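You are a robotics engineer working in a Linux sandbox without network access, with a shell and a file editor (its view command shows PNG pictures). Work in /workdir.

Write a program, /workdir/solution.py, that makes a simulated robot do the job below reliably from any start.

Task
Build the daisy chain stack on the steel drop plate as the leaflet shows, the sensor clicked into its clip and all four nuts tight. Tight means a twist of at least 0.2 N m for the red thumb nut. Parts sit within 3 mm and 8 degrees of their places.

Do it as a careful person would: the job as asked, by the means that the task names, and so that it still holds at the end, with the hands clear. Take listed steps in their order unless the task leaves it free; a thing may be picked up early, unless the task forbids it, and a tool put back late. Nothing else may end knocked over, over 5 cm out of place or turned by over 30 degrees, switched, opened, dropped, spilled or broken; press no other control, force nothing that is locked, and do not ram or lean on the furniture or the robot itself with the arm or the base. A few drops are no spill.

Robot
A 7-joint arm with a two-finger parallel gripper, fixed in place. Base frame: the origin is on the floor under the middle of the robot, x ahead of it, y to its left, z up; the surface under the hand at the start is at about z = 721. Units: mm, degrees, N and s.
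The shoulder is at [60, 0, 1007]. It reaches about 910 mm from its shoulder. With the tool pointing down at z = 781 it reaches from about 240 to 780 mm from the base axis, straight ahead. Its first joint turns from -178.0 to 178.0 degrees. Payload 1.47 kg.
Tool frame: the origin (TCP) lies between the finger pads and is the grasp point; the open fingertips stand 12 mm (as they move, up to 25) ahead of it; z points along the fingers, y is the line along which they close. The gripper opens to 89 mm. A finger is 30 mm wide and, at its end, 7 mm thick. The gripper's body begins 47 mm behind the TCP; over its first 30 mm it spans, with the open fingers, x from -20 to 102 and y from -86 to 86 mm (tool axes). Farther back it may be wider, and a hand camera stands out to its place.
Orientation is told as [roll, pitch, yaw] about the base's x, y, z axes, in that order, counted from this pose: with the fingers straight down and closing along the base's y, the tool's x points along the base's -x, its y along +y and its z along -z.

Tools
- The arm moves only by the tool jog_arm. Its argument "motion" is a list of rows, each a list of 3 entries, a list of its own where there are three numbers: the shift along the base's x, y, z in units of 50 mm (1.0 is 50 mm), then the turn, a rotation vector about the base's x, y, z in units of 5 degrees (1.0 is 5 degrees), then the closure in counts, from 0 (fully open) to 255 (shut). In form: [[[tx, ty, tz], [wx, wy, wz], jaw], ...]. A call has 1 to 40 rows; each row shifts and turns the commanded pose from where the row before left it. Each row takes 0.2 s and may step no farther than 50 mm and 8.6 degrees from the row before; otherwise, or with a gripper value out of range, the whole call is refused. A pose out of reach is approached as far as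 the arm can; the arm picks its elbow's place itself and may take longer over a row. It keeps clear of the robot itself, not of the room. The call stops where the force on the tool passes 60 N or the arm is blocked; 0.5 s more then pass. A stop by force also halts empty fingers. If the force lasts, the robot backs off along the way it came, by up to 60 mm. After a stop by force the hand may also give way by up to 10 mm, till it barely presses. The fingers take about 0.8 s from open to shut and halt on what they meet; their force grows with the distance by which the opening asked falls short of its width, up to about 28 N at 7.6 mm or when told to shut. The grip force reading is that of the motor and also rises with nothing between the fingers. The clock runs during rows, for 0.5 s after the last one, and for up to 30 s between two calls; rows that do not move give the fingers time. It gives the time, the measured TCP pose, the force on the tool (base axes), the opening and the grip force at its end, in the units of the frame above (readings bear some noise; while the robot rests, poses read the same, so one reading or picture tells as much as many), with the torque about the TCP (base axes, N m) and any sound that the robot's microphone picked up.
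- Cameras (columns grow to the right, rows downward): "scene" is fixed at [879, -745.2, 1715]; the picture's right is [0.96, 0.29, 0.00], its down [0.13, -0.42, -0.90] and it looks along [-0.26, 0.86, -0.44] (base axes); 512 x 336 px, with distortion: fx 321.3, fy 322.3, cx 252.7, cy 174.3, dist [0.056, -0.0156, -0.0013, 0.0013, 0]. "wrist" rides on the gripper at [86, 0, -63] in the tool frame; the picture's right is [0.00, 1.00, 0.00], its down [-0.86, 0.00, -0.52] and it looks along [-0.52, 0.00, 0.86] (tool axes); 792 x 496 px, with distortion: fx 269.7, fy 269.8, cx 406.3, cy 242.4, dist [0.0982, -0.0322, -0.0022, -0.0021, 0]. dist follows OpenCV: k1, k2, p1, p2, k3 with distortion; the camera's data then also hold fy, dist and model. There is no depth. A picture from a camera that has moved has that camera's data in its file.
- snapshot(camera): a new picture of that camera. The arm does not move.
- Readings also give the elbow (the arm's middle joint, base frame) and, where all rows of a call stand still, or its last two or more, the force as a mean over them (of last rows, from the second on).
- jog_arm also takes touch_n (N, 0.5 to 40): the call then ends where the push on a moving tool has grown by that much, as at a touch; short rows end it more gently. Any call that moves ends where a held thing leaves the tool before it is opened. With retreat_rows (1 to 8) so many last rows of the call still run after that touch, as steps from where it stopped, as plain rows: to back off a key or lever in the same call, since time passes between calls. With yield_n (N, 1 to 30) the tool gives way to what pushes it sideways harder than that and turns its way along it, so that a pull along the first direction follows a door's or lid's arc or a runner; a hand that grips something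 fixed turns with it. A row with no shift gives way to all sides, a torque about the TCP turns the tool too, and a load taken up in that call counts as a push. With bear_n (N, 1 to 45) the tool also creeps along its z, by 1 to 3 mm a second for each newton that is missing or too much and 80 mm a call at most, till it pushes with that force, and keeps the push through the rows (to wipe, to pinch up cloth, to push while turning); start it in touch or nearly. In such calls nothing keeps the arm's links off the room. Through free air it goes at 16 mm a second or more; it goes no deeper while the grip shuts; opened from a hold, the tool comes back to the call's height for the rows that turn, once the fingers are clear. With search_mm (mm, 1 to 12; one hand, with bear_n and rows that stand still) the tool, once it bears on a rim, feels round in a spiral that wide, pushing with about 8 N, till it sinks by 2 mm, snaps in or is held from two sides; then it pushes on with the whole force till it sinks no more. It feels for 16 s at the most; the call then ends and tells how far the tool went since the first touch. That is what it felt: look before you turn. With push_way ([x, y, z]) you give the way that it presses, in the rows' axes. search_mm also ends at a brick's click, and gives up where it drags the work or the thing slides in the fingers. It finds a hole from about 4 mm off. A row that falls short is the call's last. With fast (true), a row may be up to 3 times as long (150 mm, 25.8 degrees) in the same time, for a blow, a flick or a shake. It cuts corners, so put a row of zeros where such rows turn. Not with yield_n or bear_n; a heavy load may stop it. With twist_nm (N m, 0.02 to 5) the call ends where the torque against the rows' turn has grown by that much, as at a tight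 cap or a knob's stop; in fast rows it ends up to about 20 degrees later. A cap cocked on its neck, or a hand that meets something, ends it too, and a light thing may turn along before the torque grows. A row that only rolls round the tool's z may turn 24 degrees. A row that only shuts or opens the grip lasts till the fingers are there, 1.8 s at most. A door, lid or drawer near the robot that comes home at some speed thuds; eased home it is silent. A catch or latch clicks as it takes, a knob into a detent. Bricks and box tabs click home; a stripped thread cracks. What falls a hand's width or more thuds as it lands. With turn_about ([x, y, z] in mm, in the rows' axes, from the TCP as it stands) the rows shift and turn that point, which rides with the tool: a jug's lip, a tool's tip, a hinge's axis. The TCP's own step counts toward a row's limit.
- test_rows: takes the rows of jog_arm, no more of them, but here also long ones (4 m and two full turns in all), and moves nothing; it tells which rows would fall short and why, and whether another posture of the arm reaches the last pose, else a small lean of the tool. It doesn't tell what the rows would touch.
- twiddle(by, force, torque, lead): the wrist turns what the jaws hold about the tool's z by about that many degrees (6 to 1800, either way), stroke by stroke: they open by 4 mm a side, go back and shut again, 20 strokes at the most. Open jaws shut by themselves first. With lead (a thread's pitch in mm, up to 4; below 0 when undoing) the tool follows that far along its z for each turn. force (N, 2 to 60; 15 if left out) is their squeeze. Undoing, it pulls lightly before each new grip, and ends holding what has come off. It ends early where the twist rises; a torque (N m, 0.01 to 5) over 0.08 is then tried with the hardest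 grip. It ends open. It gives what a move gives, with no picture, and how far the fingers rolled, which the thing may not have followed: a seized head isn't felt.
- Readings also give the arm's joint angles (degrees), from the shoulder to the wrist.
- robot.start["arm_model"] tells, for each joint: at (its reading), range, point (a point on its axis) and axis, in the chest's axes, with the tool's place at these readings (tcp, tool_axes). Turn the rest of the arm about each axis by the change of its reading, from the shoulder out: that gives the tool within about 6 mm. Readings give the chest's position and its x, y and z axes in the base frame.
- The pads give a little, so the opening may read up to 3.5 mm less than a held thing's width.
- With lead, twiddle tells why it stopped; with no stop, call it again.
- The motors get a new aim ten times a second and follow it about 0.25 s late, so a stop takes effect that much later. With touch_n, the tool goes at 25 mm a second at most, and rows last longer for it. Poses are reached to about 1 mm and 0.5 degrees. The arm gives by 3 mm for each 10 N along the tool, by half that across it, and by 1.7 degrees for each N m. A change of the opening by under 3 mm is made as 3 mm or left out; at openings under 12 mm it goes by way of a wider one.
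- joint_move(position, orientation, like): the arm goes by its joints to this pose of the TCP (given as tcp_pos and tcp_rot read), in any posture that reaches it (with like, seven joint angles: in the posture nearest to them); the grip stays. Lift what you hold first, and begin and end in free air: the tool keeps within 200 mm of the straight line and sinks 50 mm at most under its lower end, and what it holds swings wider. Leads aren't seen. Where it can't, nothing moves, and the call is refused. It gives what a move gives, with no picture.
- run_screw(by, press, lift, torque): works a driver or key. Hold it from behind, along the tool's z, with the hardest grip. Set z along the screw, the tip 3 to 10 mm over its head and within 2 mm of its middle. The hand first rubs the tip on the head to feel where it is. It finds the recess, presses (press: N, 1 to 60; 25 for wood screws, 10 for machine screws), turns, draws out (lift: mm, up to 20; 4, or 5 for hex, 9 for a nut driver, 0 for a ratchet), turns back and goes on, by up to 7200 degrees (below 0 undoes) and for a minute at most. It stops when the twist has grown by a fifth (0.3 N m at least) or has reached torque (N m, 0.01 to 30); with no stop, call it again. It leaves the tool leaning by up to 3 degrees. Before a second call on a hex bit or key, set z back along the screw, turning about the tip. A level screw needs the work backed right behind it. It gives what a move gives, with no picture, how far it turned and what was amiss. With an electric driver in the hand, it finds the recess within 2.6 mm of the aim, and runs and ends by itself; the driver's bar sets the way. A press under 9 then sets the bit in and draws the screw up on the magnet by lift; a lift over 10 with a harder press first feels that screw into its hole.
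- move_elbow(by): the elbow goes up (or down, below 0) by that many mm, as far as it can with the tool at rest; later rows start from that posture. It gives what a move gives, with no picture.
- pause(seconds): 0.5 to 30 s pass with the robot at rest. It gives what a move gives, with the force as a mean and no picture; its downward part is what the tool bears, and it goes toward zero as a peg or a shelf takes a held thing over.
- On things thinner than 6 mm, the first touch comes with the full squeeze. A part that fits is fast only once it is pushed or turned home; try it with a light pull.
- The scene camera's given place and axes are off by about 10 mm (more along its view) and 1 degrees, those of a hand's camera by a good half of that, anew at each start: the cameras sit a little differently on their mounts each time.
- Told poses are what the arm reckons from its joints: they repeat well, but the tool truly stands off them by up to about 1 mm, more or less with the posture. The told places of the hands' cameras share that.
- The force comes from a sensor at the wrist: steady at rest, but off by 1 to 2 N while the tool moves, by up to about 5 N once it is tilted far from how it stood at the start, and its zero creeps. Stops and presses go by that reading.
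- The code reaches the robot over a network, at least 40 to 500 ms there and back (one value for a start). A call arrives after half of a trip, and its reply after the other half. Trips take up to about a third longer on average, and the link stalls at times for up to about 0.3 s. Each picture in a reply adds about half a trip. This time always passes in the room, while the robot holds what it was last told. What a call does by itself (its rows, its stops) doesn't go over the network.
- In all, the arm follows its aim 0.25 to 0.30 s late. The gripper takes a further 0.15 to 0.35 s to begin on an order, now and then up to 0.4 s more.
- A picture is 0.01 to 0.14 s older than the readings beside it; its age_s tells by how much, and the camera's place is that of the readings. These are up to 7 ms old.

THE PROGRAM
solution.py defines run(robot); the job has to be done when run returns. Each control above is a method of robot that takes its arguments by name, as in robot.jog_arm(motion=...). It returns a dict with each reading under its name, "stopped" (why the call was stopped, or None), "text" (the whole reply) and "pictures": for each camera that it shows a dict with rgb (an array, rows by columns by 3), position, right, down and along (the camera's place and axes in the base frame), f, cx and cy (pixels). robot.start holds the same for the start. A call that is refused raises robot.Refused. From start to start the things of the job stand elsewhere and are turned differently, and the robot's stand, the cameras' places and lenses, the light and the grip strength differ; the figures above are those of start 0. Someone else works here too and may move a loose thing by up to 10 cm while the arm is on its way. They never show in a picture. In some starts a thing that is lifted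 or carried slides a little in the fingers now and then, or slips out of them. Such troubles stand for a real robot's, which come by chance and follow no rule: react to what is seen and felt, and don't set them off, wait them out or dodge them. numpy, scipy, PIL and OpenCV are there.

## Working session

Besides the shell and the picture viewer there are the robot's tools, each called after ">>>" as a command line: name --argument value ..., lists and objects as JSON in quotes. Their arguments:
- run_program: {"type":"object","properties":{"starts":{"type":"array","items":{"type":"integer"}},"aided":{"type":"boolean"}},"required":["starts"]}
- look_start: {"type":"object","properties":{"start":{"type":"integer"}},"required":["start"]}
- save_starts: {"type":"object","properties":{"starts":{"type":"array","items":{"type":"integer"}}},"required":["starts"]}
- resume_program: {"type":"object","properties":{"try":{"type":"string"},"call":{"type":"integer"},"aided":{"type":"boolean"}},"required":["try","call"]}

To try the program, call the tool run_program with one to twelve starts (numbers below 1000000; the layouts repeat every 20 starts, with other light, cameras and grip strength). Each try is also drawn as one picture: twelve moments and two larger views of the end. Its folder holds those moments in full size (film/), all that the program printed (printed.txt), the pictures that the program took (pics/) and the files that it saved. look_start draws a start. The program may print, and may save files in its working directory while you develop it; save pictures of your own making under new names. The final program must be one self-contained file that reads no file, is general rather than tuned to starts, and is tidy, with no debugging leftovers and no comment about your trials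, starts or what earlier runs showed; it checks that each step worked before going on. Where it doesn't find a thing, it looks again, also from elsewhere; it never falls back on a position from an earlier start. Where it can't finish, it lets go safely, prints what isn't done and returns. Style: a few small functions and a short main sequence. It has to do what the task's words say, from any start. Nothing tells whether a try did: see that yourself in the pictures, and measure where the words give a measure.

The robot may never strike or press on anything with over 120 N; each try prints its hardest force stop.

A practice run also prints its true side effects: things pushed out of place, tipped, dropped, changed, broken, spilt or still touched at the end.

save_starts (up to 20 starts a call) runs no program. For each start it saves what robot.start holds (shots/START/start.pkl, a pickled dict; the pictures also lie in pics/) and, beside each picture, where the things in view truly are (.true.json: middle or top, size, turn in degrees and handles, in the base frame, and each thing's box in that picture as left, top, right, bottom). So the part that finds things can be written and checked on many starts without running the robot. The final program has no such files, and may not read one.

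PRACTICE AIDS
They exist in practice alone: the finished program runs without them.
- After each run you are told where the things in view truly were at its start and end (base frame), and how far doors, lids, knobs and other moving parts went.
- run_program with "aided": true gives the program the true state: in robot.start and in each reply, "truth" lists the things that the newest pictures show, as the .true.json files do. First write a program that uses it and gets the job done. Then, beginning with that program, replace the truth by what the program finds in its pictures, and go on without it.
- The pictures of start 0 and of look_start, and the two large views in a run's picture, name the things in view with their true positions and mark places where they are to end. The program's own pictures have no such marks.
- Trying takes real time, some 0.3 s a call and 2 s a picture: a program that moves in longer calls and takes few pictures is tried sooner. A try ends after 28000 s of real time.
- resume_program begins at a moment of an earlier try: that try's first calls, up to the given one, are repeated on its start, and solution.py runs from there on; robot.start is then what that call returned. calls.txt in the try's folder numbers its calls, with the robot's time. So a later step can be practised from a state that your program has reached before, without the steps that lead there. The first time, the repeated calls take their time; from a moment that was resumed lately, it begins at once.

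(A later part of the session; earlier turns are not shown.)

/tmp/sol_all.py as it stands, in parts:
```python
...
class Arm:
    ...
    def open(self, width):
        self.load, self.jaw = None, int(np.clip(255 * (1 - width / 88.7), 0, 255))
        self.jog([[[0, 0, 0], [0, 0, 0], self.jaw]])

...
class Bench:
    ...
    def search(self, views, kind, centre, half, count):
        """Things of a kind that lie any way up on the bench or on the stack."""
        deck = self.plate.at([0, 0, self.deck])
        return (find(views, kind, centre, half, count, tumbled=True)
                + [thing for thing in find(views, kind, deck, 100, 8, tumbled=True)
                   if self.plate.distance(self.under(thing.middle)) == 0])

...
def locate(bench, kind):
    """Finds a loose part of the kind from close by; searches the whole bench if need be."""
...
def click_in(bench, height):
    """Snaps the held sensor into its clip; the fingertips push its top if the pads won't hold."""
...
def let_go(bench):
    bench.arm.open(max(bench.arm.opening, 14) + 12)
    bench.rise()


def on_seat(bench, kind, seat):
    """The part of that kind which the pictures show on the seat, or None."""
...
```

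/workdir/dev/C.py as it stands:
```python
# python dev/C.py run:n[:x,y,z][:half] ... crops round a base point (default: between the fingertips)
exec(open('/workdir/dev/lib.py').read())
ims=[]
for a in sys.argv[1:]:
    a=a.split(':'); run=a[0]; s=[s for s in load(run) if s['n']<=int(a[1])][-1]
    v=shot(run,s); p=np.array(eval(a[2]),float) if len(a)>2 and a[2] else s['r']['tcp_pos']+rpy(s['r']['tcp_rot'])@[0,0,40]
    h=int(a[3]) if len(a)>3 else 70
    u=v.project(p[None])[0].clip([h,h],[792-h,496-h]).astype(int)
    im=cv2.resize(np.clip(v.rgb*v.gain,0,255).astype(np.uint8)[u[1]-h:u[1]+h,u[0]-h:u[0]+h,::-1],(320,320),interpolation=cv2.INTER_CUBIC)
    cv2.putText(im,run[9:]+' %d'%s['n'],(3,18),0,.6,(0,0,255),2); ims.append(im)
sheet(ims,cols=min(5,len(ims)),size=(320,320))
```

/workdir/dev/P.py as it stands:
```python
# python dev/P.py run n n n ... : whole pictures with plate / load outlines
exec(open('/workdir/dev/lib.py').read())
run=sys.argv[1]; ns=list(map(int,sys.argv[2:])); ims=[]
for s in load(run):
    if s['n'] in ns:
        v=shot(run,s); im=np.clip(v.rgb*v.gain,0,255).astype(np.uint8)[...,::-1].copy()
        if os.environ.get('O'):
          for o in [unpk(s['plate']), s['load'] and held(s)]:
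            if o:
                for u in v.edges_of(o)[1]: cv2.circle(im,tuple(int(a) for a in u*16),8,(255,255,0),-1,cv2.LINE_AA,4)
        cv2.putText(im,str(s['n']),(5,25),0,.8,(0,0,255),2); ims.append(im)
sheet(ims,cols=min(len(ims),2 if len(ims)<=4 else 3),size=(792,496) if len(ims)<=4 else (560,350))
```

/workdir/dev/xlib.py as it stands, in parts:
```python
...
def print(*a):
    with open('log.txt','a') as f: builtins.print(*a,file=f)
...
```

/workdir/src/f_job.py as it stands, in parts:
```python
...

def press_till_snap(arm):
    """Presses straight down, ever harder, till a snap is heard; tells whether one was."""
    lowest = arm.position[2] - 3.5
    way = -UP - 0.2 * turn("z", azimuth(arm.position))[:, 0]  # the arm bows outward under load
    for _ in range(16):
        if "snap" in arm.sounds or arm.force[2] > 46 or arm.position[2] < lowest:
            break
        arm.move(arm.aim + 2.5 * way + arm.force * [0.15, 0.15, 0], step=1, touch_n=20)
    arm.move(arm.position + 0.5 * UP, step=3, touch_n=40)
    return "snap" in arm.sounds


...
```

```bash
cd /workdir; cat > dev/L <<'E'
#!/bin/bash
# L run from to [grep -v pattern]
awk -v a=$2 -v b=$3 '$1>=a && $1<=b' /workdir/runs/$1/log.txt | grep -v "look_at\|rise\|sweep\|locate.open\|on_seat.open${4:+\\|$4}" | sed -E "s/fetch\.|put_on\.|locate\.|pick\.|click_in\.|\.move|'|,|\{touch_n[^}]*\}|stopped in row//g; s/ +/ /g; s/\[ /[/g; s/Tz -?0.0[0-9]? //" | cut -c1-${W:-170}
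E
dev/L 015_start44 36 165 "travel\|grasp.open\|set_down.open\|raise_el"
```

```text
36 74 touch_plate.feel {touch_n: 3} [362.1 463.2 762.9] [-0.2 0.0 -124.7] F [-0.3 0.0 0.4] w 19.5 J7 6 STOP 12: touch
38 75 > .touch_plate z 723.70 mount [-3.66 0.94 -9.99 -0.14 -0.22 0.12]
44 80 > look_closely.find sensor: sensor [416.65 612.34 731.7 ] yaw 160.2 tilt 90.0/74 s=0.42
49 89 > grasp.rate sensor [416.43 612.65 731.7 ] yaw 163.9 tilt 90.0/72 s=0.56 loc [-86.37 142.52 8. ]
50 92 grasp {touch_n: 4} [419.2 619.7 755.6] [0.3 -4.9 74.2] F [-0.1 0.4 0.3] w 31.6 J7 158 
51 93 grasp.shut.open [419.2 619.8 755.8] [0.3 -4.9 74.2] F [-0.2 0.5 0.7] w 16.0 J7 158 
52 93 TRUE held off [0.03 0.25 -0.31] tilt 90
52 93 > sight_load 0.1
57 108 set_down.feel {touch_n: 3} [242.8 548.3 755.6] [0.3 -5.1 -19.2] F [-0.3 0.0 0.6] w 16.0 J7 -67 foot [-167.34 -30.18 7.79] STOP 14: touch
65 115 > look_closely.find sensor: sensor [235.86 551.12 731.7 ] yaw -2.6 tilt 90.0/-18 s=0.59
70 120 > grasp.rate sensor [235.37 550.62 731.7 ] yaw -10.2 tilt 90.0/-19 s=0.53 loc [-167.13 -31.01 8. ]
71 122 grasp {touch_n: 4} [245.4 546.3 756.0] [0.2 0.1 -18.7] F [-0.2 0.1 0.3] w 31.6 J7 -72 
72 124 grasp.shut.open [245.4 546.2 756.0] [0.2 0.1 -18.7] F [-0.1 0.1 0.2] w 16.0 J7 -72 
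73 124 TRUE held off [0.41 -0.08 -0.3 ] tilt 90
73 124 > sight_load 0.5
78 132 set_down.feel {touch_n: 3} [246.1 548.3 755.9] [-0.1 -0.1 -18.7] F [-0.1 0.2 0.3] w 16.0 J7 -72 foot [-167.69 -29.85 7.88] STOP 14: touch
86 139 > look_closely.find sensor: sensor [236.34 551.7 731.7 ] yaw -0.4 tilt 90.0/-18 s=0.58
91 144 > grasp.rate sensor [236.55 551.97 731.7 ] yaw -15.6 tilt 90.0/-19 s=0.53 loc [-167.28 -29.22 8. ]
92 146 grasp {touch_n: 4} [246.3 548.5 756.0] [-0.1 0.0 -18.0] F [-0.1 0.0 0.0] w 32.4 J7 -72 
93 148 grasp.shut.open [246.3 548.4 756.0] [-0.1 0.0 -18.0] F [0.0 0.1 0.1] w 16.0 J7 -72 
94 148 TRUE held off [0.83 -0.12 -0.3 ] tilt 90
94 148 > sight_load -0.7
99 156 set_down.feel {touch_n: 3} [246.1 548.1 756.0] [-0.1 0.0 -19.0] F [-0.3 0.1 0.5] w 16.0 J7 -71 foot [-167.16 -29.64 8. ] STOP 14: touch
107 163 > look_closely.find sensor: sensor [236.07 551.36 731.7 ] yaw 14.0 tilt 90.0/-17 s=0.57
112 171 > grasp.rate sensor [236.52 550.88 731.7 ] yaw 29.5 tilt 90.0/-18 s=0.46 loc [-166.51 -30. 8. ]
113 174 grasp {touch_n: 4} [246.2 547.1 755.1] [0.0 -0.1 162.7] F [0.0 0.1 -0.2] w 32.4 J7 91 
114 176 grasp.shut.open [246.2 547.1 755.3] [0.0 -0.1 162.7] F [0.1 0.0 0.0] w 16.0 J7 91 
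115 176 TRUE held off [-0.8 -0.14 -0.3 ] tilt 90
115 176 > sight_load 1.1
120 188 set_down.feel {touch_n: 3} [248.8 546.8 755.3] [-0.1 -0.1 -19.2] F [-0.1 -0.2 0.3] w 16.0 J7 -71 foot [-145.71 -19.41 8.02] STOP 14: touch
128 197 > look_closely.find sensor: sensor [258.71 544.2 731.7 ] yaw -163.4 tilt 90.0/161 s=0.57
133 202 > grasp.rate sensor [259.45 543.7 731.7 ] yaw 148.1 tilt 90.0/160 s=0.54 loc [-145.45 -18.44 8. ]
134 204 grasp {touch_n: 4} [240.8 551.1 753.9] [0.2 -25.2 -19.2] F [-0.2 0.0 0.4] w 31.6 J7 -50 
135 206 grasp.shut.open [240.8 551.2 754.0] [0.2 -25.2 -19.2] F [-0.1 0.0 0.6] w 16.0 J7 -50 
136 206 TRUE held off [1.31 -0.12 -0.92] tilt 90
136 206 > sight_load 0.1
141 218 set_down.feel {touch_n: 3} [202.3 506.5 747.9] [0.7 65.2 162.7] F [-1.6 -0.4 1.6] w 16.0 J7 143 foot [-138.55 -74.8 4.2 ] STOP 14: touch
144 226 set_down [203.2 506.2 838.4] [0.3 -0.2 -105.6] F [-0.2 0.0 -0.1] w 32.0 J7 5 
144 226 MISHAP fetch the sensor wont stand upright
145 227 recover.let_go.open [203.2 506.2 838.4] [0.3 -0.2 -105.6] F [-0.2 0.2 -0.1] w 44.1 J7 5 
150 231 > on_seat.follow_plate steel [374.27 450.94 723.7 ] yaw -46.1 tilt 0.0/-14 s=0.49 match 0.53
150 231 > on_seat.rate sensor [427.69 395.05 738.94] yaw -45.4 tilt 0.0/-13 s=0.00 loc [77.32 -0.22 15.24]
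156 236 > look_closely.find sensor: sensor [224.32 499.33 723.7 ] yaw 73.0 tilt 0.0/50 s=0.50
161 241 > grasp.rate sensor [224.43 499.18 723.7 ] yaw 71.9 tilt 0.0/56 s=0.53 loc [-138.62 -74.58 -0. ]
162 244 grasp {touch_n: 4} [224.0 499.3 758.2] [0.3 -0.1 -106.9] F [-0.2 0.1 0.1] w 32.4 J7 5 
163 245 grasp.shut.open [224.0 499.2 758.2] [0.3 -0.1 -106.9] F [-0.2 0.2 -0.1] w 16.0 J7 5 
164 245 TRUE held off [-0.26 -0.06 -0.3 ] tilt 0
164 245 > sight_load -0.0
```

```bash
cd /workdir; dev/L 015_start50 39 150 "travel\|grasp.open\|set_down.open\|raise_el\|on_seat\|sight\|TRUE"; dev/L 015_start50 515 560 "travel\|grasp.open\|set_down.open\|raise_el"; python dev/P.py 015_start50 70 89
```

```text
44 89 > look_closely.find sensor: sensor [457.39 536.95 719.5 ] yaw 171.8 tilt 90.0/45 s=0.42
49 94 > grasp.rate sensor [457.48 536.79 719.5 ] yaw 95.9 tilt 90.0/46 s=0.45 loc [-55.16 103.76 8. ]
50 97 grasp {touch_n: 4} [464.4 544.2 743.4] [-0.1 0.0 -134.7] F [-0.4 -0.2 0.0] w 32.1 J7 8 
51 99 grasp.shut.open [464.4 544.2 743.3] [-0.1 0.0 -134.7] F [-0.2 0.2 0.0] w 15.9 J7 8 
57 109 set_down.feel {touch_n: 3} [270.4 548.5 743.0] [0.1 -0.2 159.1] F [-0.3 -0.2 0.4] w 15.9 J7 83 foot [-190.01 -40.27 7.74] STOP 14: touch
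65 123 > look_closely.find sensor: sensor [260.88 552.87 719.5 ] yaw -153.7 tilt 90.0/-18 s=0.48
70 134 > grasp.rate sensor [261.28 551.65 719.5 ] yaw 170.0 tilt 90.0/-19 s=0.45 loc [-189.49 -40.01 8. ]
71 137 grasp {touch_n: 4} [280.5 546.4 752.7] [-0.2 -24.6 161.9] F [0.3 -0.3 0.6] w 32.4 J7 71 STOP 8: touch
71 137 MISHAP grasp something is in the fingers way
72 138 recover.let_go.open [280.3 546.3 753.0] [0.1 -24.8 161.8] F [-0.8 -0.3 1.4] w 44.4 J7 71 
84 154 > look_closely.find sensor: sensor [261.29 552.99 719.5 ] yaw -90.8 tilt 90.0/-19 s=0.50
89 160 > grasp.rate sensor [261.51 553. 719.5 ] yaw -126.5 tilt 90.0/-21 s=0.48 loc [-190.45 -38.92 8. ]
90 162 grasp {touch_n: 4} [285.9 544.8 762.7] [0.2 54.5 -18.7] F [0.7 -0.7 0.3] w 32.4 J7 -97 STOP 4: touch
90 162 MISHAP grasp something is in the fingers way
91 163 recover.let_go.open [285.7 543.9 762.8] [0.2 54.5 -18.6] F [-0.1 -0.4 0.4] w 44.4 J7 -97 
104 178 > look_closely.find sensor: sensor [260.88 552.91 719.5 ] yaw -99.0 tilt 90.0/-20 s=0.60
109 184 > grasp.rate sensor [260.96 553.11 719.5 ] yaw -79.6 tilt 90.0/-21 s=0.53 loc [-190.7 -40.11 8. ]
110 187 grasp {touch_n: 4} [269.6 549.2 743.2] [-0.2 0.0 -19.5] F [0.0 0.1 0.1] w 31.5 J7 -77 
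111 189 grasp.shut.open [269.7 549.5 743.6] [-0.2 0.0 -19.5] F [-0.1 0.2 0.6] w 16.5 J7 -77 
117 202 set_down.feel {touch_n: 3} [273.8 546.0 743.6] [0.1 0.0 158.9] F [-0.2 0.1 0.5] w 15.9 J7 86 foot [-168.8 -30.06 8. ] STOP 14: touch
125 215 > look_closely.find sensor: sensor [283.71 542.85 719.5 ] yaw -52.4 tilt 90.0/160 s=0.58
130 220 > grasp.rate sensor [284.18 542.52 719.5 ] yaw 143.2 tilt 90.0/159 s=0.54 loc [-167.91 -28.63 8. ]
131 223 grasp {touch_n: 4} [266.1 549.0 741.6] [0.1 -24.7 -20.1] F [-0.2 0.0 0.3] w 32.7 J7 -54 
132 224 grasp.shut.open [265.9 549.0 741.7] [0.1 -24.7 -20.1] F [-0.4 0.3 0.7] w 15.9 J7 -54 
138 238 set_down.feel {touch_n: 3} [301.2 368.5 735.8] [0.0 65.0 143.9] F [-0.4 0.3 0.9] w 15.9 J7 146 foot [-0.17 -118.31 4.91] STOP 14: touch
141 245 set_down [301.4 368.2 826.4] [-0.1 -0.4 -123.2] F [-0.1 0.0 0.4] w 32.1 J7 -5 
147 250 > look_closely.find sensor: sensor [319.27 355.48 711.5 ] yaw 57.2 tilt 0.0/53 s=0.50
519 745 > grasp.rate blue b [379.09 725.61 711.49] yaw -161.5 tilt 0.0/-0 s=0.78 loc [-251.38 161.53 -0.01]
520 748 grasp {touch_n: 4} [371.8 723.6 742.8] [0.1 40.1 -161.6] F [0.1 -0.2 0.7] w 29.1 J7 72 
521 750 grasp.shut.open [371.8 723.5 742.6] [0.1 40.1 -161.6] F [0.1 -0.2 0.5] w 12.9 J7 72 
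522 750 TRUE held off [0.13 -0.14 -0.15] tilt 0
522 750 > sight_load 0.2
524 753 recover.let_go.open [371.5 723.8 857.8] [0.1 40.1 -161.6] F [0.1 -0.1 0.8] w 26.1 J7 67 
529 759 > on_seat.follow_plate steel [410.92 428.49 711.5 ] yaw -51.2 tilt 0.0/-21 s=0.49 match 0.49
529 759 > on_seat.rate blue b [401.73 441.85 762.88] yaw -51.2 tilt 0.0/-22 s=0.00 loc [-16.17 1.22 51.38]
535 766 > look_closely.find blue board: blue b [378.32 725.19 711. ] yaw -161.9 tilt 0.0/-75 s=0.74
536 766 plan_grasp.choose.can_reach would fall short: row 4 5 6 7 8 9 10 11 12 13 14 15 16 17 18 (row 4: the arm is stretched; short by 4.0 mm and 7.0 degrees; another po
537 766 plan_grasp.choose.can_reach would fall short: row 5 6 7 8 9 10 11 12 13 14 15 16 17 18 19 20 (row 5: the arm is stretched; short by 4.0 mm and 7.0 degrees; anothe
538 766 plan_grasp.choose.can_reach would fall short: row 5 6 7 8 9 10 11 12 13 14 15 16 17 18 19 (row 5: the arm is stretched; short by 4.0 mm and 8.0 degrees; another p
538 766 MISHAP plan_grasp.choose it is out of reach
539 769 recover.let_go.open [419.2 666.5 825.7] [0.3 -25.3 89.8] F [0.4 -0.2 0.8] w 88.8 J7 125 
544 774 > on_seat.follow_plate steel [410.69 428.68 711.5 ] yaw -51.3 tilt 0.0/-22 s=0.44 match 0.47
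544 774 > on_seat.rate blue b [400.67 440.11 763.09] yaw -51.3 tilt 0.0/-22 s=0.00 loc [-15.19 -0.66 51.59]
```

View /tmp/a.png

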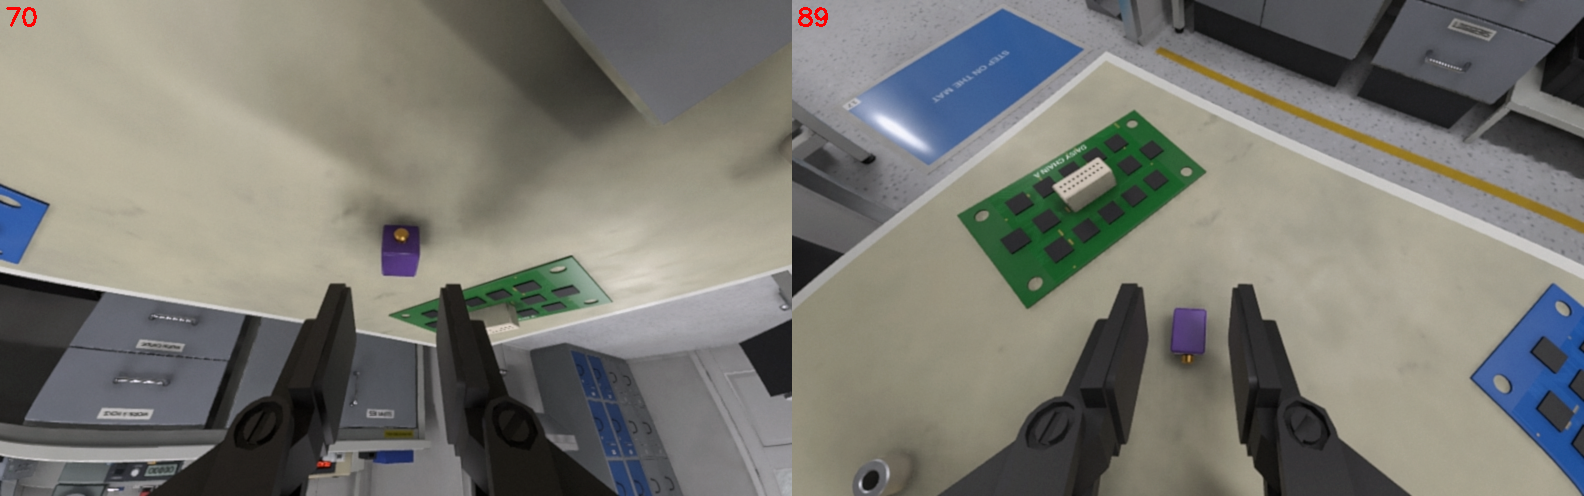

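```bash
cd /workdir; dev/L 015_start35 145 200 "travel\|grasp.open\|set_down.open\|raise_el"; dev/L 015_start36 160 170; python dev/C.py 015_start35:173::110 015_start35:175::110 015_start35:193::150 015_start35:199::110 015_start35:201::110
```

```text
150 235 > look_closely.find silver spacer: silver [157.62 493.1 729.5 ] yaw 0.0 tilt 0.0/112 s=0.56
155 240 > grasp.rate silver [157.87 492.45 729.5 ] yaw 0.0 tilt 0.0/117 s=0.41 loc [-83.42 -96.89 -0. ]
156 243 grasp {touch_n: 4} [158.2 492.4 758.0] [0.0 0.0 -86.2] F [-0.2 0.2 -0.1] w 29.9 J7 3 
157 245 grasp.shut.open [158.2 492.2 757.8] [0.0 0.0 -86.2] F [-0.3 0.1 -0.2] w 12.9 J7 3 
158 245 TRUE held off [2.54 -0.01 0.5 ] tilt 0
158 245 > sight_load 0.1
161 248 TRUE held off [2.24 -1.01 1. ] tilt 0
161 248 > line_up.follow_plate steel [285.96 505.37 729.5 ] yaw -42.8 tilt 0.0/1 s=0.37 match 0.38
164 250 TRUE held off [1.59 -0.9 0.6 ] tilt 0
164 250 > line_up.sight_load 0.2
165 251 line_up [252.3 575.3 825.3] [-0.2 0.0 -108.2] F [-0.3 0.2 -0.3] w 12.9 J7 12 foot [-72.44 28.87 67.5 ] 
166 252 line_up [252.2 575.0 822.2] [-0.2 0.0 -108.2] F [-0.6 0.2 -0.4] w 12.9 J7 12 foot [-72.31 28.59 64.4 ] 
166 252 > line_up steel [285.91 505.22 729.5 ] yaw -42.7 tilt 0.0/-9 s=0.37
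167 255 feel_way_in.feel {touch_n: 4} [252.0 575.3 811.6] [-0.2 0.0 -108.2] F [-0.3 0.1 -0.4] w 12.9 J7 12 foot [-72.66 28.67 53.8 ] 
168 257 lower_home.feel {touch_n: 7} [252.0 574.8 771.9] [-0.2 0.0 -108.2] F [-0.3 1.0 -0.4] w 12.9 J7 13 foot [-72.32 28.3 14.1 ] 
169 259 let_go.open [252.0 574.7 771.8] [-0.2 0.0 -108.2] F [-0.3 0.3 -0.4] w 26.5 J7 13 
175 265 > on_seat.follow_plate steel [285.9 506.02 729.5 ] yaw -42.7 tilt 0.0/-2 s=0.33 match 0.33
175 265 > on_seat.rate silver [252.78 576.22 744.68] yaw -42.7 tilt 0.0/-2 s=0.21 loc [-71.95 29.11 15.18]
175 265 MISHAP the silver spacer doesnt show on its seat
176 267 recover.let_go.open [285.7 563.2 843.9] [-0.2 0.1 -108.2] F [-0.2 0.1 -0.3] w 88.3 J7 8 
181 270 > on_seat.follow_plate steel [286.11 505.25 729.5 ] yaw -42.7 tilt 0.0/-7 s=0.33 match 0.34
181 270 > on_seat.rate silver [252.9 576.19 744.6 ] yaw -42.7 tilt 0.0/-7 s=0.22 loc [-72.52 29.59 15.1 ]
188 278 > look_closely.find silver spacer: silver [303.05 243.72 729.5 ] yaw -0.0 tilt 0.0/122 s=0.49
193 283 > grasp.rate silver [303.73 243.7 729.5 ] yaw -0.0 tilt 0.0/121 s=0.02 loc [190.36 -180.23 0. ]
193 283 MISHAP grasp the silver spacer has moved
194 285 recover.let_go.open [302.6 244.1 785.6] [-0.1 -0.1 -134.8] F [-0.5 0.2 -0.2] w 42.1 J7 -1 
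200 293 > on_seat.follow_plate steel [285.41 505.56 729.5 ] yaw -42.8 tilt 0.0/-11 s=0.34 match 0.37
200 293 > on_seat.rate silver [252.37 575.98 743.98] yaw -42.8 tilt 0.0/-11 s=0.28 loc [-72.11 29.18 14.48]
200 293 > .do_step DONE silver spacer
160 208 look_closely.plan_grasp.choose.can_reach would fall short: row 1 2 3 4 (row 1: the arm is stretched; short by 24.0 mm and 4.0 degrees; another posture of the arm 
161 208 look_closely.plan_grasp.choose.can_reach would fall short: row 1 2 3 4 5 6 7 8 (row 1: the arm is stretched; short by 4.0 mm and 2.0 degrees; another posture of t
162 208 look_closely.plan_grasp.choose.can_reach would fall short: row 1 2 3 4 5 6 (row 1: the arm is stretched; short by 10.0 mm and 3.0 degrees; another posture of the 
163 208 look_closely.plan_grasp.choose.can_reach would fall short: row 3 4 5 6 7 8 9 10 11 12 13 14 15 16 17 18 19 20 21 22 (row 3: joint 6 at its end (1 is at the should
164 208 look_closely.plan_grasp.choose.can_reach would fall short: row 2 3 4 5 6 7 8 9 10 11 12 13 14 15 16 17 18 19 20 (row 2: the arm is stretched; short by 3.0 mm and 
165 208 look_closely.plan_grasp.choose.can_reach would fall short: row 2 3 4 5 6 7 8 9 10 11 12 13 14 15 16 17 18 (row 2: joint 6 at its end (1 is at the shoulder); short
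166 208 look_closely.plan_grasp.choose.can_reach would fall short: row 2 3 4 5 6 7 8 9 10 11 12 13 14 15 16 17 (row 2: joint 6 at its end (1 is at the shoulder); short by
167 208 look_closely.plan_grasp.choose.can_reach would fall short: row 2 3 4 5 6 7 8 9 10 11 12 13 14 (row 2: the arm is stretched; short by 8.0 mm and 7.0 degrees; anoth
168 208 look_closely.plan_grasp.choose.can_reach would fall short: row 3 4 5 6 7 8 9 10 11 12 13 (row 3: joint 6 at its end (1 is at the shoulder); short by 7.0 mm and 4.
169 208 look_closely.plan_grasp.choose.can_reach would fall short: row 2 3 4 5 6 7 8 9 10 11 12 13 (row 2: joint 6 at its end (1 is at the shoulder); short by 9.0 mm and 
169 208 MISHAP look_closely.plan_grasp.choose it is out of reach
170 212 recover.let_go.open [319.6 493.8 837.3] [0.0 0.2 -114.2] F [0.2 0.0 0.1] w 88.9 J7 155 
```

View /tmp/a.png

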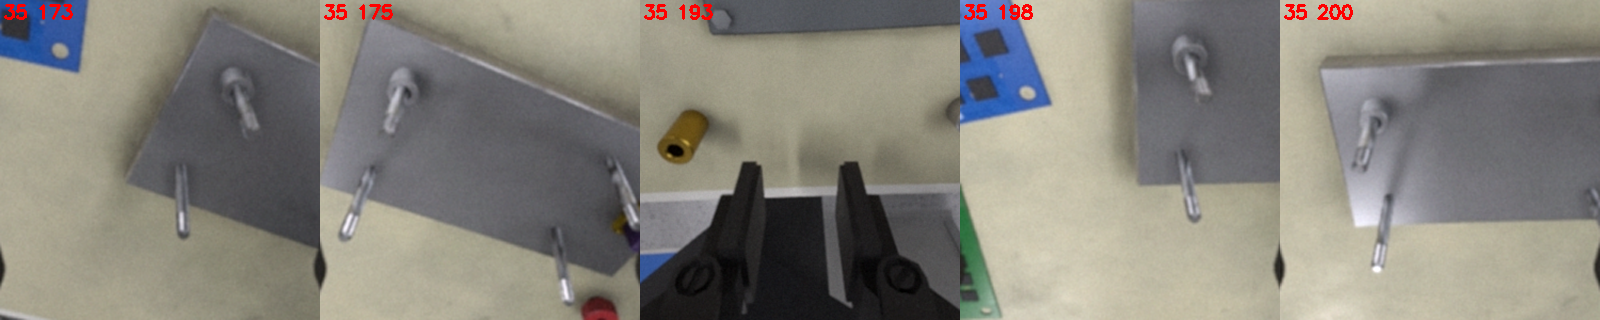

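```bash
cd /workdir; cat > dev/S.py <<'E'
import sys,re,glob,numpy as np
from collections import defaultdict
np.set_printoptions(precision=2,suppress=True,linewidth=200)
seat=defaultdict(list); last=defaultdict(list); dabs=defaultdict(list); plate=[]; sl=defaultdict(list); near=defaultdict(list)
def nums(s): return [float(x) for x in re.findall(r'-?\d+\.?\d*',s)]
for d in sorted(sum((glob.glob('/workdir/runs/%s*'%a) for a in sys.argv[1:]),[])):
    k=None; cur=[]; s0=None; off=None
    for l in open(d+'/log.txt'):
        if m:=re.search(r'on_seat.rate (\w+).* s=(\S+)',l): seat[m[1]].append(float(m[2]))
        if m:=re.search(r'grasp.rate (\w+).* s=(\S+)',l): last[m[1]].append(float(m[2])); k=m[1]
        if m:=re.search(r'follow_plate steel.* match (\S+)',l): plate.append((float(m[1]),d[-7:],l.split()[0]))
        if m:=re.search(r'TRUE held off \[(.*)\]',l): off=nums(m[1])
        if m:=re.search(r'pick.sight_load (\S+)',l): s0=float(m[1]); o0=off
        if m:=re.search(r'line_up.sight_load (\S+)',l): sl[k].append((s0,float(m[1]),*(np.mean([o0,off],0) if o0 else [0,0,0]))); cur=[]; dabs[k].append(cur)
        if 'feel_way_in.feel' in l and "'touch_n': 4" in l: cur.append(round(nums(re.search(r'foot \[(.*?)\]',l)[1])[2],1))
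for k in seat:
    a=np.sort(seat[k]); print(k,'seat',a[a<.15][-3:],a[a>=.15][:6],'last look',np.sort(last[k])[:6])
print(sorted(plate)[:6])
for k in dabs:
    a=np.array(sl[k]); print(k,'first ok %d/%d'%(sum(len(c)==1 for c in dabs[k]),len(dabs[k])),'sight diff',np.sort(abs(a[:,1]-a[:,0]))[-4:],'s',a[:,0].mean().round(2),a[:,0].std().round(2),'off',a[:,2:].mean(0),a[:,2:].std(0),'corr %.2f'%np.corrcoef(a[:,0],a[:,2])[0,1])
    if k in('sensor','thumb'): print('   ',' '.join('/'.join(map(str,c)) for c in dabs[k]))
    else: print('   ',sorted(len(c) for c in dabs[k] if len(c)>1))
E
python dev/S.py 015; grep -c "click_in.let_go.open" runs/015*/log.txt
```

```text
sensor seat [0. 0. 0.] [0.42 0.42 0.43 0.43 0.43 0.43] last look [0.45 0.45 0.46 0.48 0.48 0.49]
silver seat [-0.01 -0.01 -0.  ] [0.21 0.22 0.23 0.23 0.26 0.28] last look [-0.02  0.02  0.36  0.38  0.38  0.39]
green seat [0.] [0.57 0.61 0.62 0.65 0.66 0.66] last look [0.51 0.53 0.58 0.64 0.65 0.66]
brass seat [0. 0.] [0.42 0.43 0.43 0.43 0.44 0.44] last look [-0.   -0.    0.53  0.54  0.55  0.56]
blue seat [0. 0.] [0.67 0.71 0.71 0.72 0.72 0.72] last look [0.62 0.68 0.71 0.74 0.74 0.74]
thumb seat [0. 0. 0.] [0.61 0.64 0.65 0.65 0.65 0.65] last look [0.49 0.53 0.54 0.55 0.56 0.56]
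[(0.24, 'start35', '537'), (0.24, 'start43', '562'), (0.25, 'start45', '483'), (0.27, 'start33', '708'), (0.27, 'start35', '611'), (0.27, 'start50', '600')]
sensor first ok 7/11 sight diff [0.7 0.7 0.8 0.9] s 0.54 0.42 off [-0.1   0.18  0.07] [0.63 0.47 0.48] corr 0.45
    18.0/19.0/17.6/17.9/19.1/18.9/17.7/18.8/19.0/17.4/19.1/17.5 15.4 15.3 15.1 17.9/19.1/15.5 15.5 17.3/18.0/17.3/17.2/18.8/18.7/18.9/15.1 15.5 15.4 15.2 18.6/18.6/17.8/18.8/18.0/18.5/17.4/18.8/18.6/17.8/17.2
silver first ok 33/40 sight diff [0.6 0.7 0.7 0.9] s 0.23 0.31 off [0.2  0.16 0.13] [0.8  0.41 0.43] corr 0.03
    [3, 3, 3, 3, 3, 3, 3]
green first ok 8/11 sight diff [0.5 1.  1.1 1.5] s 0.29 0.53 off [ 0.33  0.06 -0.02] [0.68 0.31 0.78] corr 0.21
    [3, 3]
brass first ok 34/40 sight diff [0.8 0.8 0.9 1. ] s 0.28 0.34 off [0.41 0.13 0.06] [0.69 0.3  0.43] corr 0.14
    [3, 3, 3, 3, 3, 3]
blue first ok 8/10 sight diff [0.4 0.5 0.5 0.6] s 0.24 0.39 off [-0.07 -0.21  0.62] [0.5  0.25 0.65] corr -0.57
    [2, 2]
thumb first ok 33/38 sight diff [0.6 0.6 0.8 0.9] s 0.19 0.26 off [ 0.29 -0.06  0.23] [0.6  0.32 0.49] corr 0.20
    59.4 59.2 59.3 60.2/61.2/62.7/62.7/61.4/63.0/63.2/62.8/62.6/62.2/63.8/63.8 59.2 59.3 57.8 59.4 61.1/59.2 59.2 59.3 59.1 60.1/59.6 59.5 59.6 60.1/60.4/61.0/60.8/60.9/59.3 59.4 60.7/60.8/59.2 59.1 59.0 58.8 59.0 60.0 59.4 59.0 58.9 59.0 57.1 59.1 59.3 59.0 59.0 59.3 59.6 58.9 59.2 59.2 59.1
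runs/015_start114/log.txt:0
runs/015_start32/log.txt:0
runs/015_start33/log.txt:1
runs/015_start35/log.txt:1
runs/015_start36/log.txt:0
runs/015_start37/log.txt:0
runs/015_start43/log.txt:0
runs/015_start44/log.txt:0
runs/015_start45/log.txt:0
runs/015_start50/log.txt:0
```

```bash
cd /workdir; F='s/feel_way_in.feel//; s/press_till_snap//; s/\[[-0-9. ]*\] \[[-0-9. ]*\] F/F/; s/w [0-9.]+ J7 [-0-9]+//; s/touch_n: //'; dev/L 015_start114 820 838 | sed -E "$F"; dev/L 015_start114 856 875 travel| sed -E "$F"; for r in 50 33 35; do echo == $r; grep click_in runs/015_start$r/log.txt | sed -E "s/click_in\.|\.move|'|,//g; s/ +/ /g; $F" | cut -c1-120; done
```

```text
820 1187 line_up.travel F [0.2 0.3 -0.4]  foot [39.51 -28.73 74.2 ] 
821 1187 TRUE held off [-0.2 0.25 0.4 ] tilt 0
821 1187 > line_up.sight_load 0.6
822 1189 line_up F [0.4 0.0 -0.1]  foot [39.71 -28.6 67.9 ] 
823 1189 line_up F [0.4 0.1 -0.1]  foot [39.6 -28.58 64.1 ] 
823 1189 > line_up steel [448.17 421.62 712.7 ] yaw -49.4 tilt 0.0/-22 s=0.46
824 1191  {4} F [0.5 -0.1 -0.1]  foot [40.68 -28.24 60.2 ] STOP 6: touch
825 1192  {8} F [0.8 -2.9 1.0]  foot [41.96 -28.99 61.1 ] STOP 2: touch
826 1193 feel_way_in F [2.2 -2.6 -0.2]  foot [41.06 -29.02 62.6 ] 
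827 1195  {4} F [1.7 -2.4 -0.2]  foot [41.39 -29.17 61.2 ] STOP 6: touch
828 1196  {8} F [0.3 0.0 -0.2]  foot [38.45 -29.38 63.8 ] 
829 1197 feel_way_in F [0.3 0.3 -0.5]  foot [38.66 -27.84 63.8 ] 
830 1199  {4} F [0.4 0.1 0.0]  foot [39.32 -28.39 62.7 ] STOP 5: touch
831 1200  {8} F [0.4 0.4 -0.5]  foot [39.04 -28.41 63.9 ] 
832 1200 feel_way_in F [0.4 0.3 -0.4]  foot [39.04 -28.41 63.9 ] 
833 1202  {4} F [0.4 0.1 0.0]  foot [39.1 -28.33 62.7 ] STOP 5: touch
834 1203  {8} F [0.4 0.3 -0.4]  foot [38.82 -28.35 63.7 ] 
835 1204 feel_way_in F [0.5 0.2 -0.4]  foot [40.86 -29.97 63.7 ] 
836 1205  {4} F [0.5 -0.1 0.3]  foot [41. -29.96 61.4 ] STOP 5: touch
837 1206  {8} F [0.3 0.3 -0.5]  foot [41.36 -30. 64. ] 
838 1207 feel_way_in F [0.3 0.2 -0.3]  foot [38.11 -32.1 64.1 ] 
856 1226 feel_way_in F [0.2 0.2 -0.2]  foot [39.95 -29.2 63.8 ] 
857 1227  {4} F [0.4 0.2 0.2]  foot [40.08 -29.05 63.8 ] STOP 4: touch
857 1227 MISHAP feel_way_in the thumb nut doesnt find its way in
858 1230 recover.feel {9} F [0.1 0.2 -0.4]  foot [40.27 -29.14 85.1 ] 
862 1238 recover.set_down.feel {3} F [0.2 0.4 0.1]  foot [-15.34 -156.57 3.2 ] STOP 12: touch
863 1240 recover.set_down.open F [0.0 0.2 0.0]  
869 1246 > on_seat.follow_plate steel [447. 419.56 712.7 ] yaw -49.8 tilt 0.0/-22 s=0.42 match 0.51
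869 1246 > on_seat.rate thumb [450.58 370.1 771.78] yaw -49.8 tilt 0.0/-22 s=0.00 loc [40.07 -29.22 59.08]
870 1248 raise_elbow {by: 200} F [0.0 0.2 0.0]  
== 50
195 320  {20} F [1.1 0.0 3.9] Tz -0.02  foot [78.27 -0.69 17.2 ] 
196 321  {20} F [1.3 0.1 3.8] Tz -0.05  foot [78.2 -0.55 14.2 ] HEARD snap 
197 322  {40} F [2.0 1.3 -1.4] Tz -0.08  foot [78.27 -0.59 13.9 ] 
== 33
105 172  {20} F [-1.4 1.9 3.8] Tz 0.02  foot [77.81 0.78 15. ] 
106 173  {20} F [-2.0 1.2 8.2] Tz 0.01  foot [77.81 0.82 15. ] 
107 174  {20} F [-1.5 0.9 10.9] Tz 0.01  foot [77.79 1.02 14.9 ] 
108 176  {20} F [-3.3 -0.3 14.5] Tz 0.03  foot [77.85 1.09 14.9 ] 
109 177  {20} F [-3.7 -1.0 18.7] Tz 0.03  foot [77.91 1.15 14.8 ] 
110 178  {20} F [-3.8 -0.7 20.8] Tz 0.05  foot [77.93 1.19 14.7 ] 
111 179  {20} F [-3.6 -1.0 22.7] Tz 0.03  foot [77.91 1.37 14.51] 
112 180  {20} F [-2.6 -0.9 23.7] Tz 0.03  foot [78.08 1.86 12.61] 
113 182  {20} F [1.8 1.1 19.6] Tz 0.0  foot [77.84 1.55 10.41] 
114 184  {40} F [1.0 1.9 -1.1] Tz 0.02  foot [78.12 1.11 10.6 ] 
115 185 let_go.open F [-0.3 0.0 -0.3] Tz 0.0  HEARD snap 
116 186 let_go.rise F [-0.2 0.0 0.2] Tz -0.01  
117 188 shut.open F [-0.2 0.1 -0.1] Tz -0.01  
118 188 travel F [-0.1 0.1 -0.2] Tz -0.01  
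119 190 travel F [-0.1 0.1 -0.1] Tz -0.01  
120 192 feel {3} F [-0.8 0.0 2.3] Tz -0.01  
121 193  {40} F [0.0 0.1 -0.2] Tz 0.0  
== 35
111 185  {20} F [-0.4 -0.5 5.2] Tz -0.01  foot [78.88 -0.34 15.4 ] 
112 186  {20} F [-1.0 -1.5 10.0] Tz -0.02  foot [78.87 -0.22 15.4 ] 
113 187  {20} F [-1.9 -3.3 13.9] Tz -0.04  foot [78.93 -0.22 15.4 ] 
114 189  {20} F [-2.0 -3.5 16.9] Tz -0.05  foot [78.86 -0.23 15.3 ] 
115 190  {20} F [-2.6 -4.4 21.6] Tz -0.06  foot [78.86 -0.11 15.2 ] 
116 191  {20} F [-1.4 -2.7 23.4] Tz -0.04  foot [78.86 0.05 15. ] 
117 192  {20} F [-1.2 -2.6 26.1] Tz -0.04  foot [78.86 0.31 14.5 ] 
118 194  {20} F [-0.5 -1.5 26.2] Tz -0.04  foot [78.86 0.43 12.5 ] 
119 195  {20} F [0.2 -0.6 26.3] Tz -0.02  foot [78.85 0.35 10.7 ] 
120 197  {40} F [0.3 0.6 -0.8] Tz -0.02  foot [79.01 -0.53 12.5 ] 
121 199 let_go.open F [-0.3 0.0 -0.4] Tz -0.01  
122 200 let_go.rise F [-0.5 -0.1 -0.7] Tz -0.01  
123 201 shut.open F [-0.4 0.0 -0.2] Tz -0.02  
124 202 travel F [-0.4 0.1 -0.2] Tz -0.02  
125 203 travel F [-0.4 0.0 -0.3] Tz -0.02  
126 206 feel {3} F [-0.5 0.1 0.0] Tz -0.02  STOP stopped in row 10: touch
127 207  {20} F [-0.5 0.2 3.2] Tz -0.02  
128 209  {20} F [-1.6 -1.8 8.5] Tz -0.01  
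129 210  {20} F [-1.7 -2.3 11.6] Tz 0.01  
130 211  {20} F [-1.7 -2.5 14.4] Tz 0.01  
131 212  {20} F [-1.6 -1.9 18.2] Tz 0.0  
132 214  {20} F [-2.0 -2.9 21.7] Tz 0.0  
133 215  {20} F [-1.5 -1.8 23.9] Tz -0.01  
134 216  {20} F [-1.7 -1.9 28.3] Tz -0.02  
135 217  {20} F [-1.8 -2.3 31.4] Tz -0.01  
136 219  {20} F [-1.7 -5.6 35.3] Tz 0.02  HEARD snap 
137 221  {40} F [-0.3 0.0 -0.2] Tz -0.01  
```

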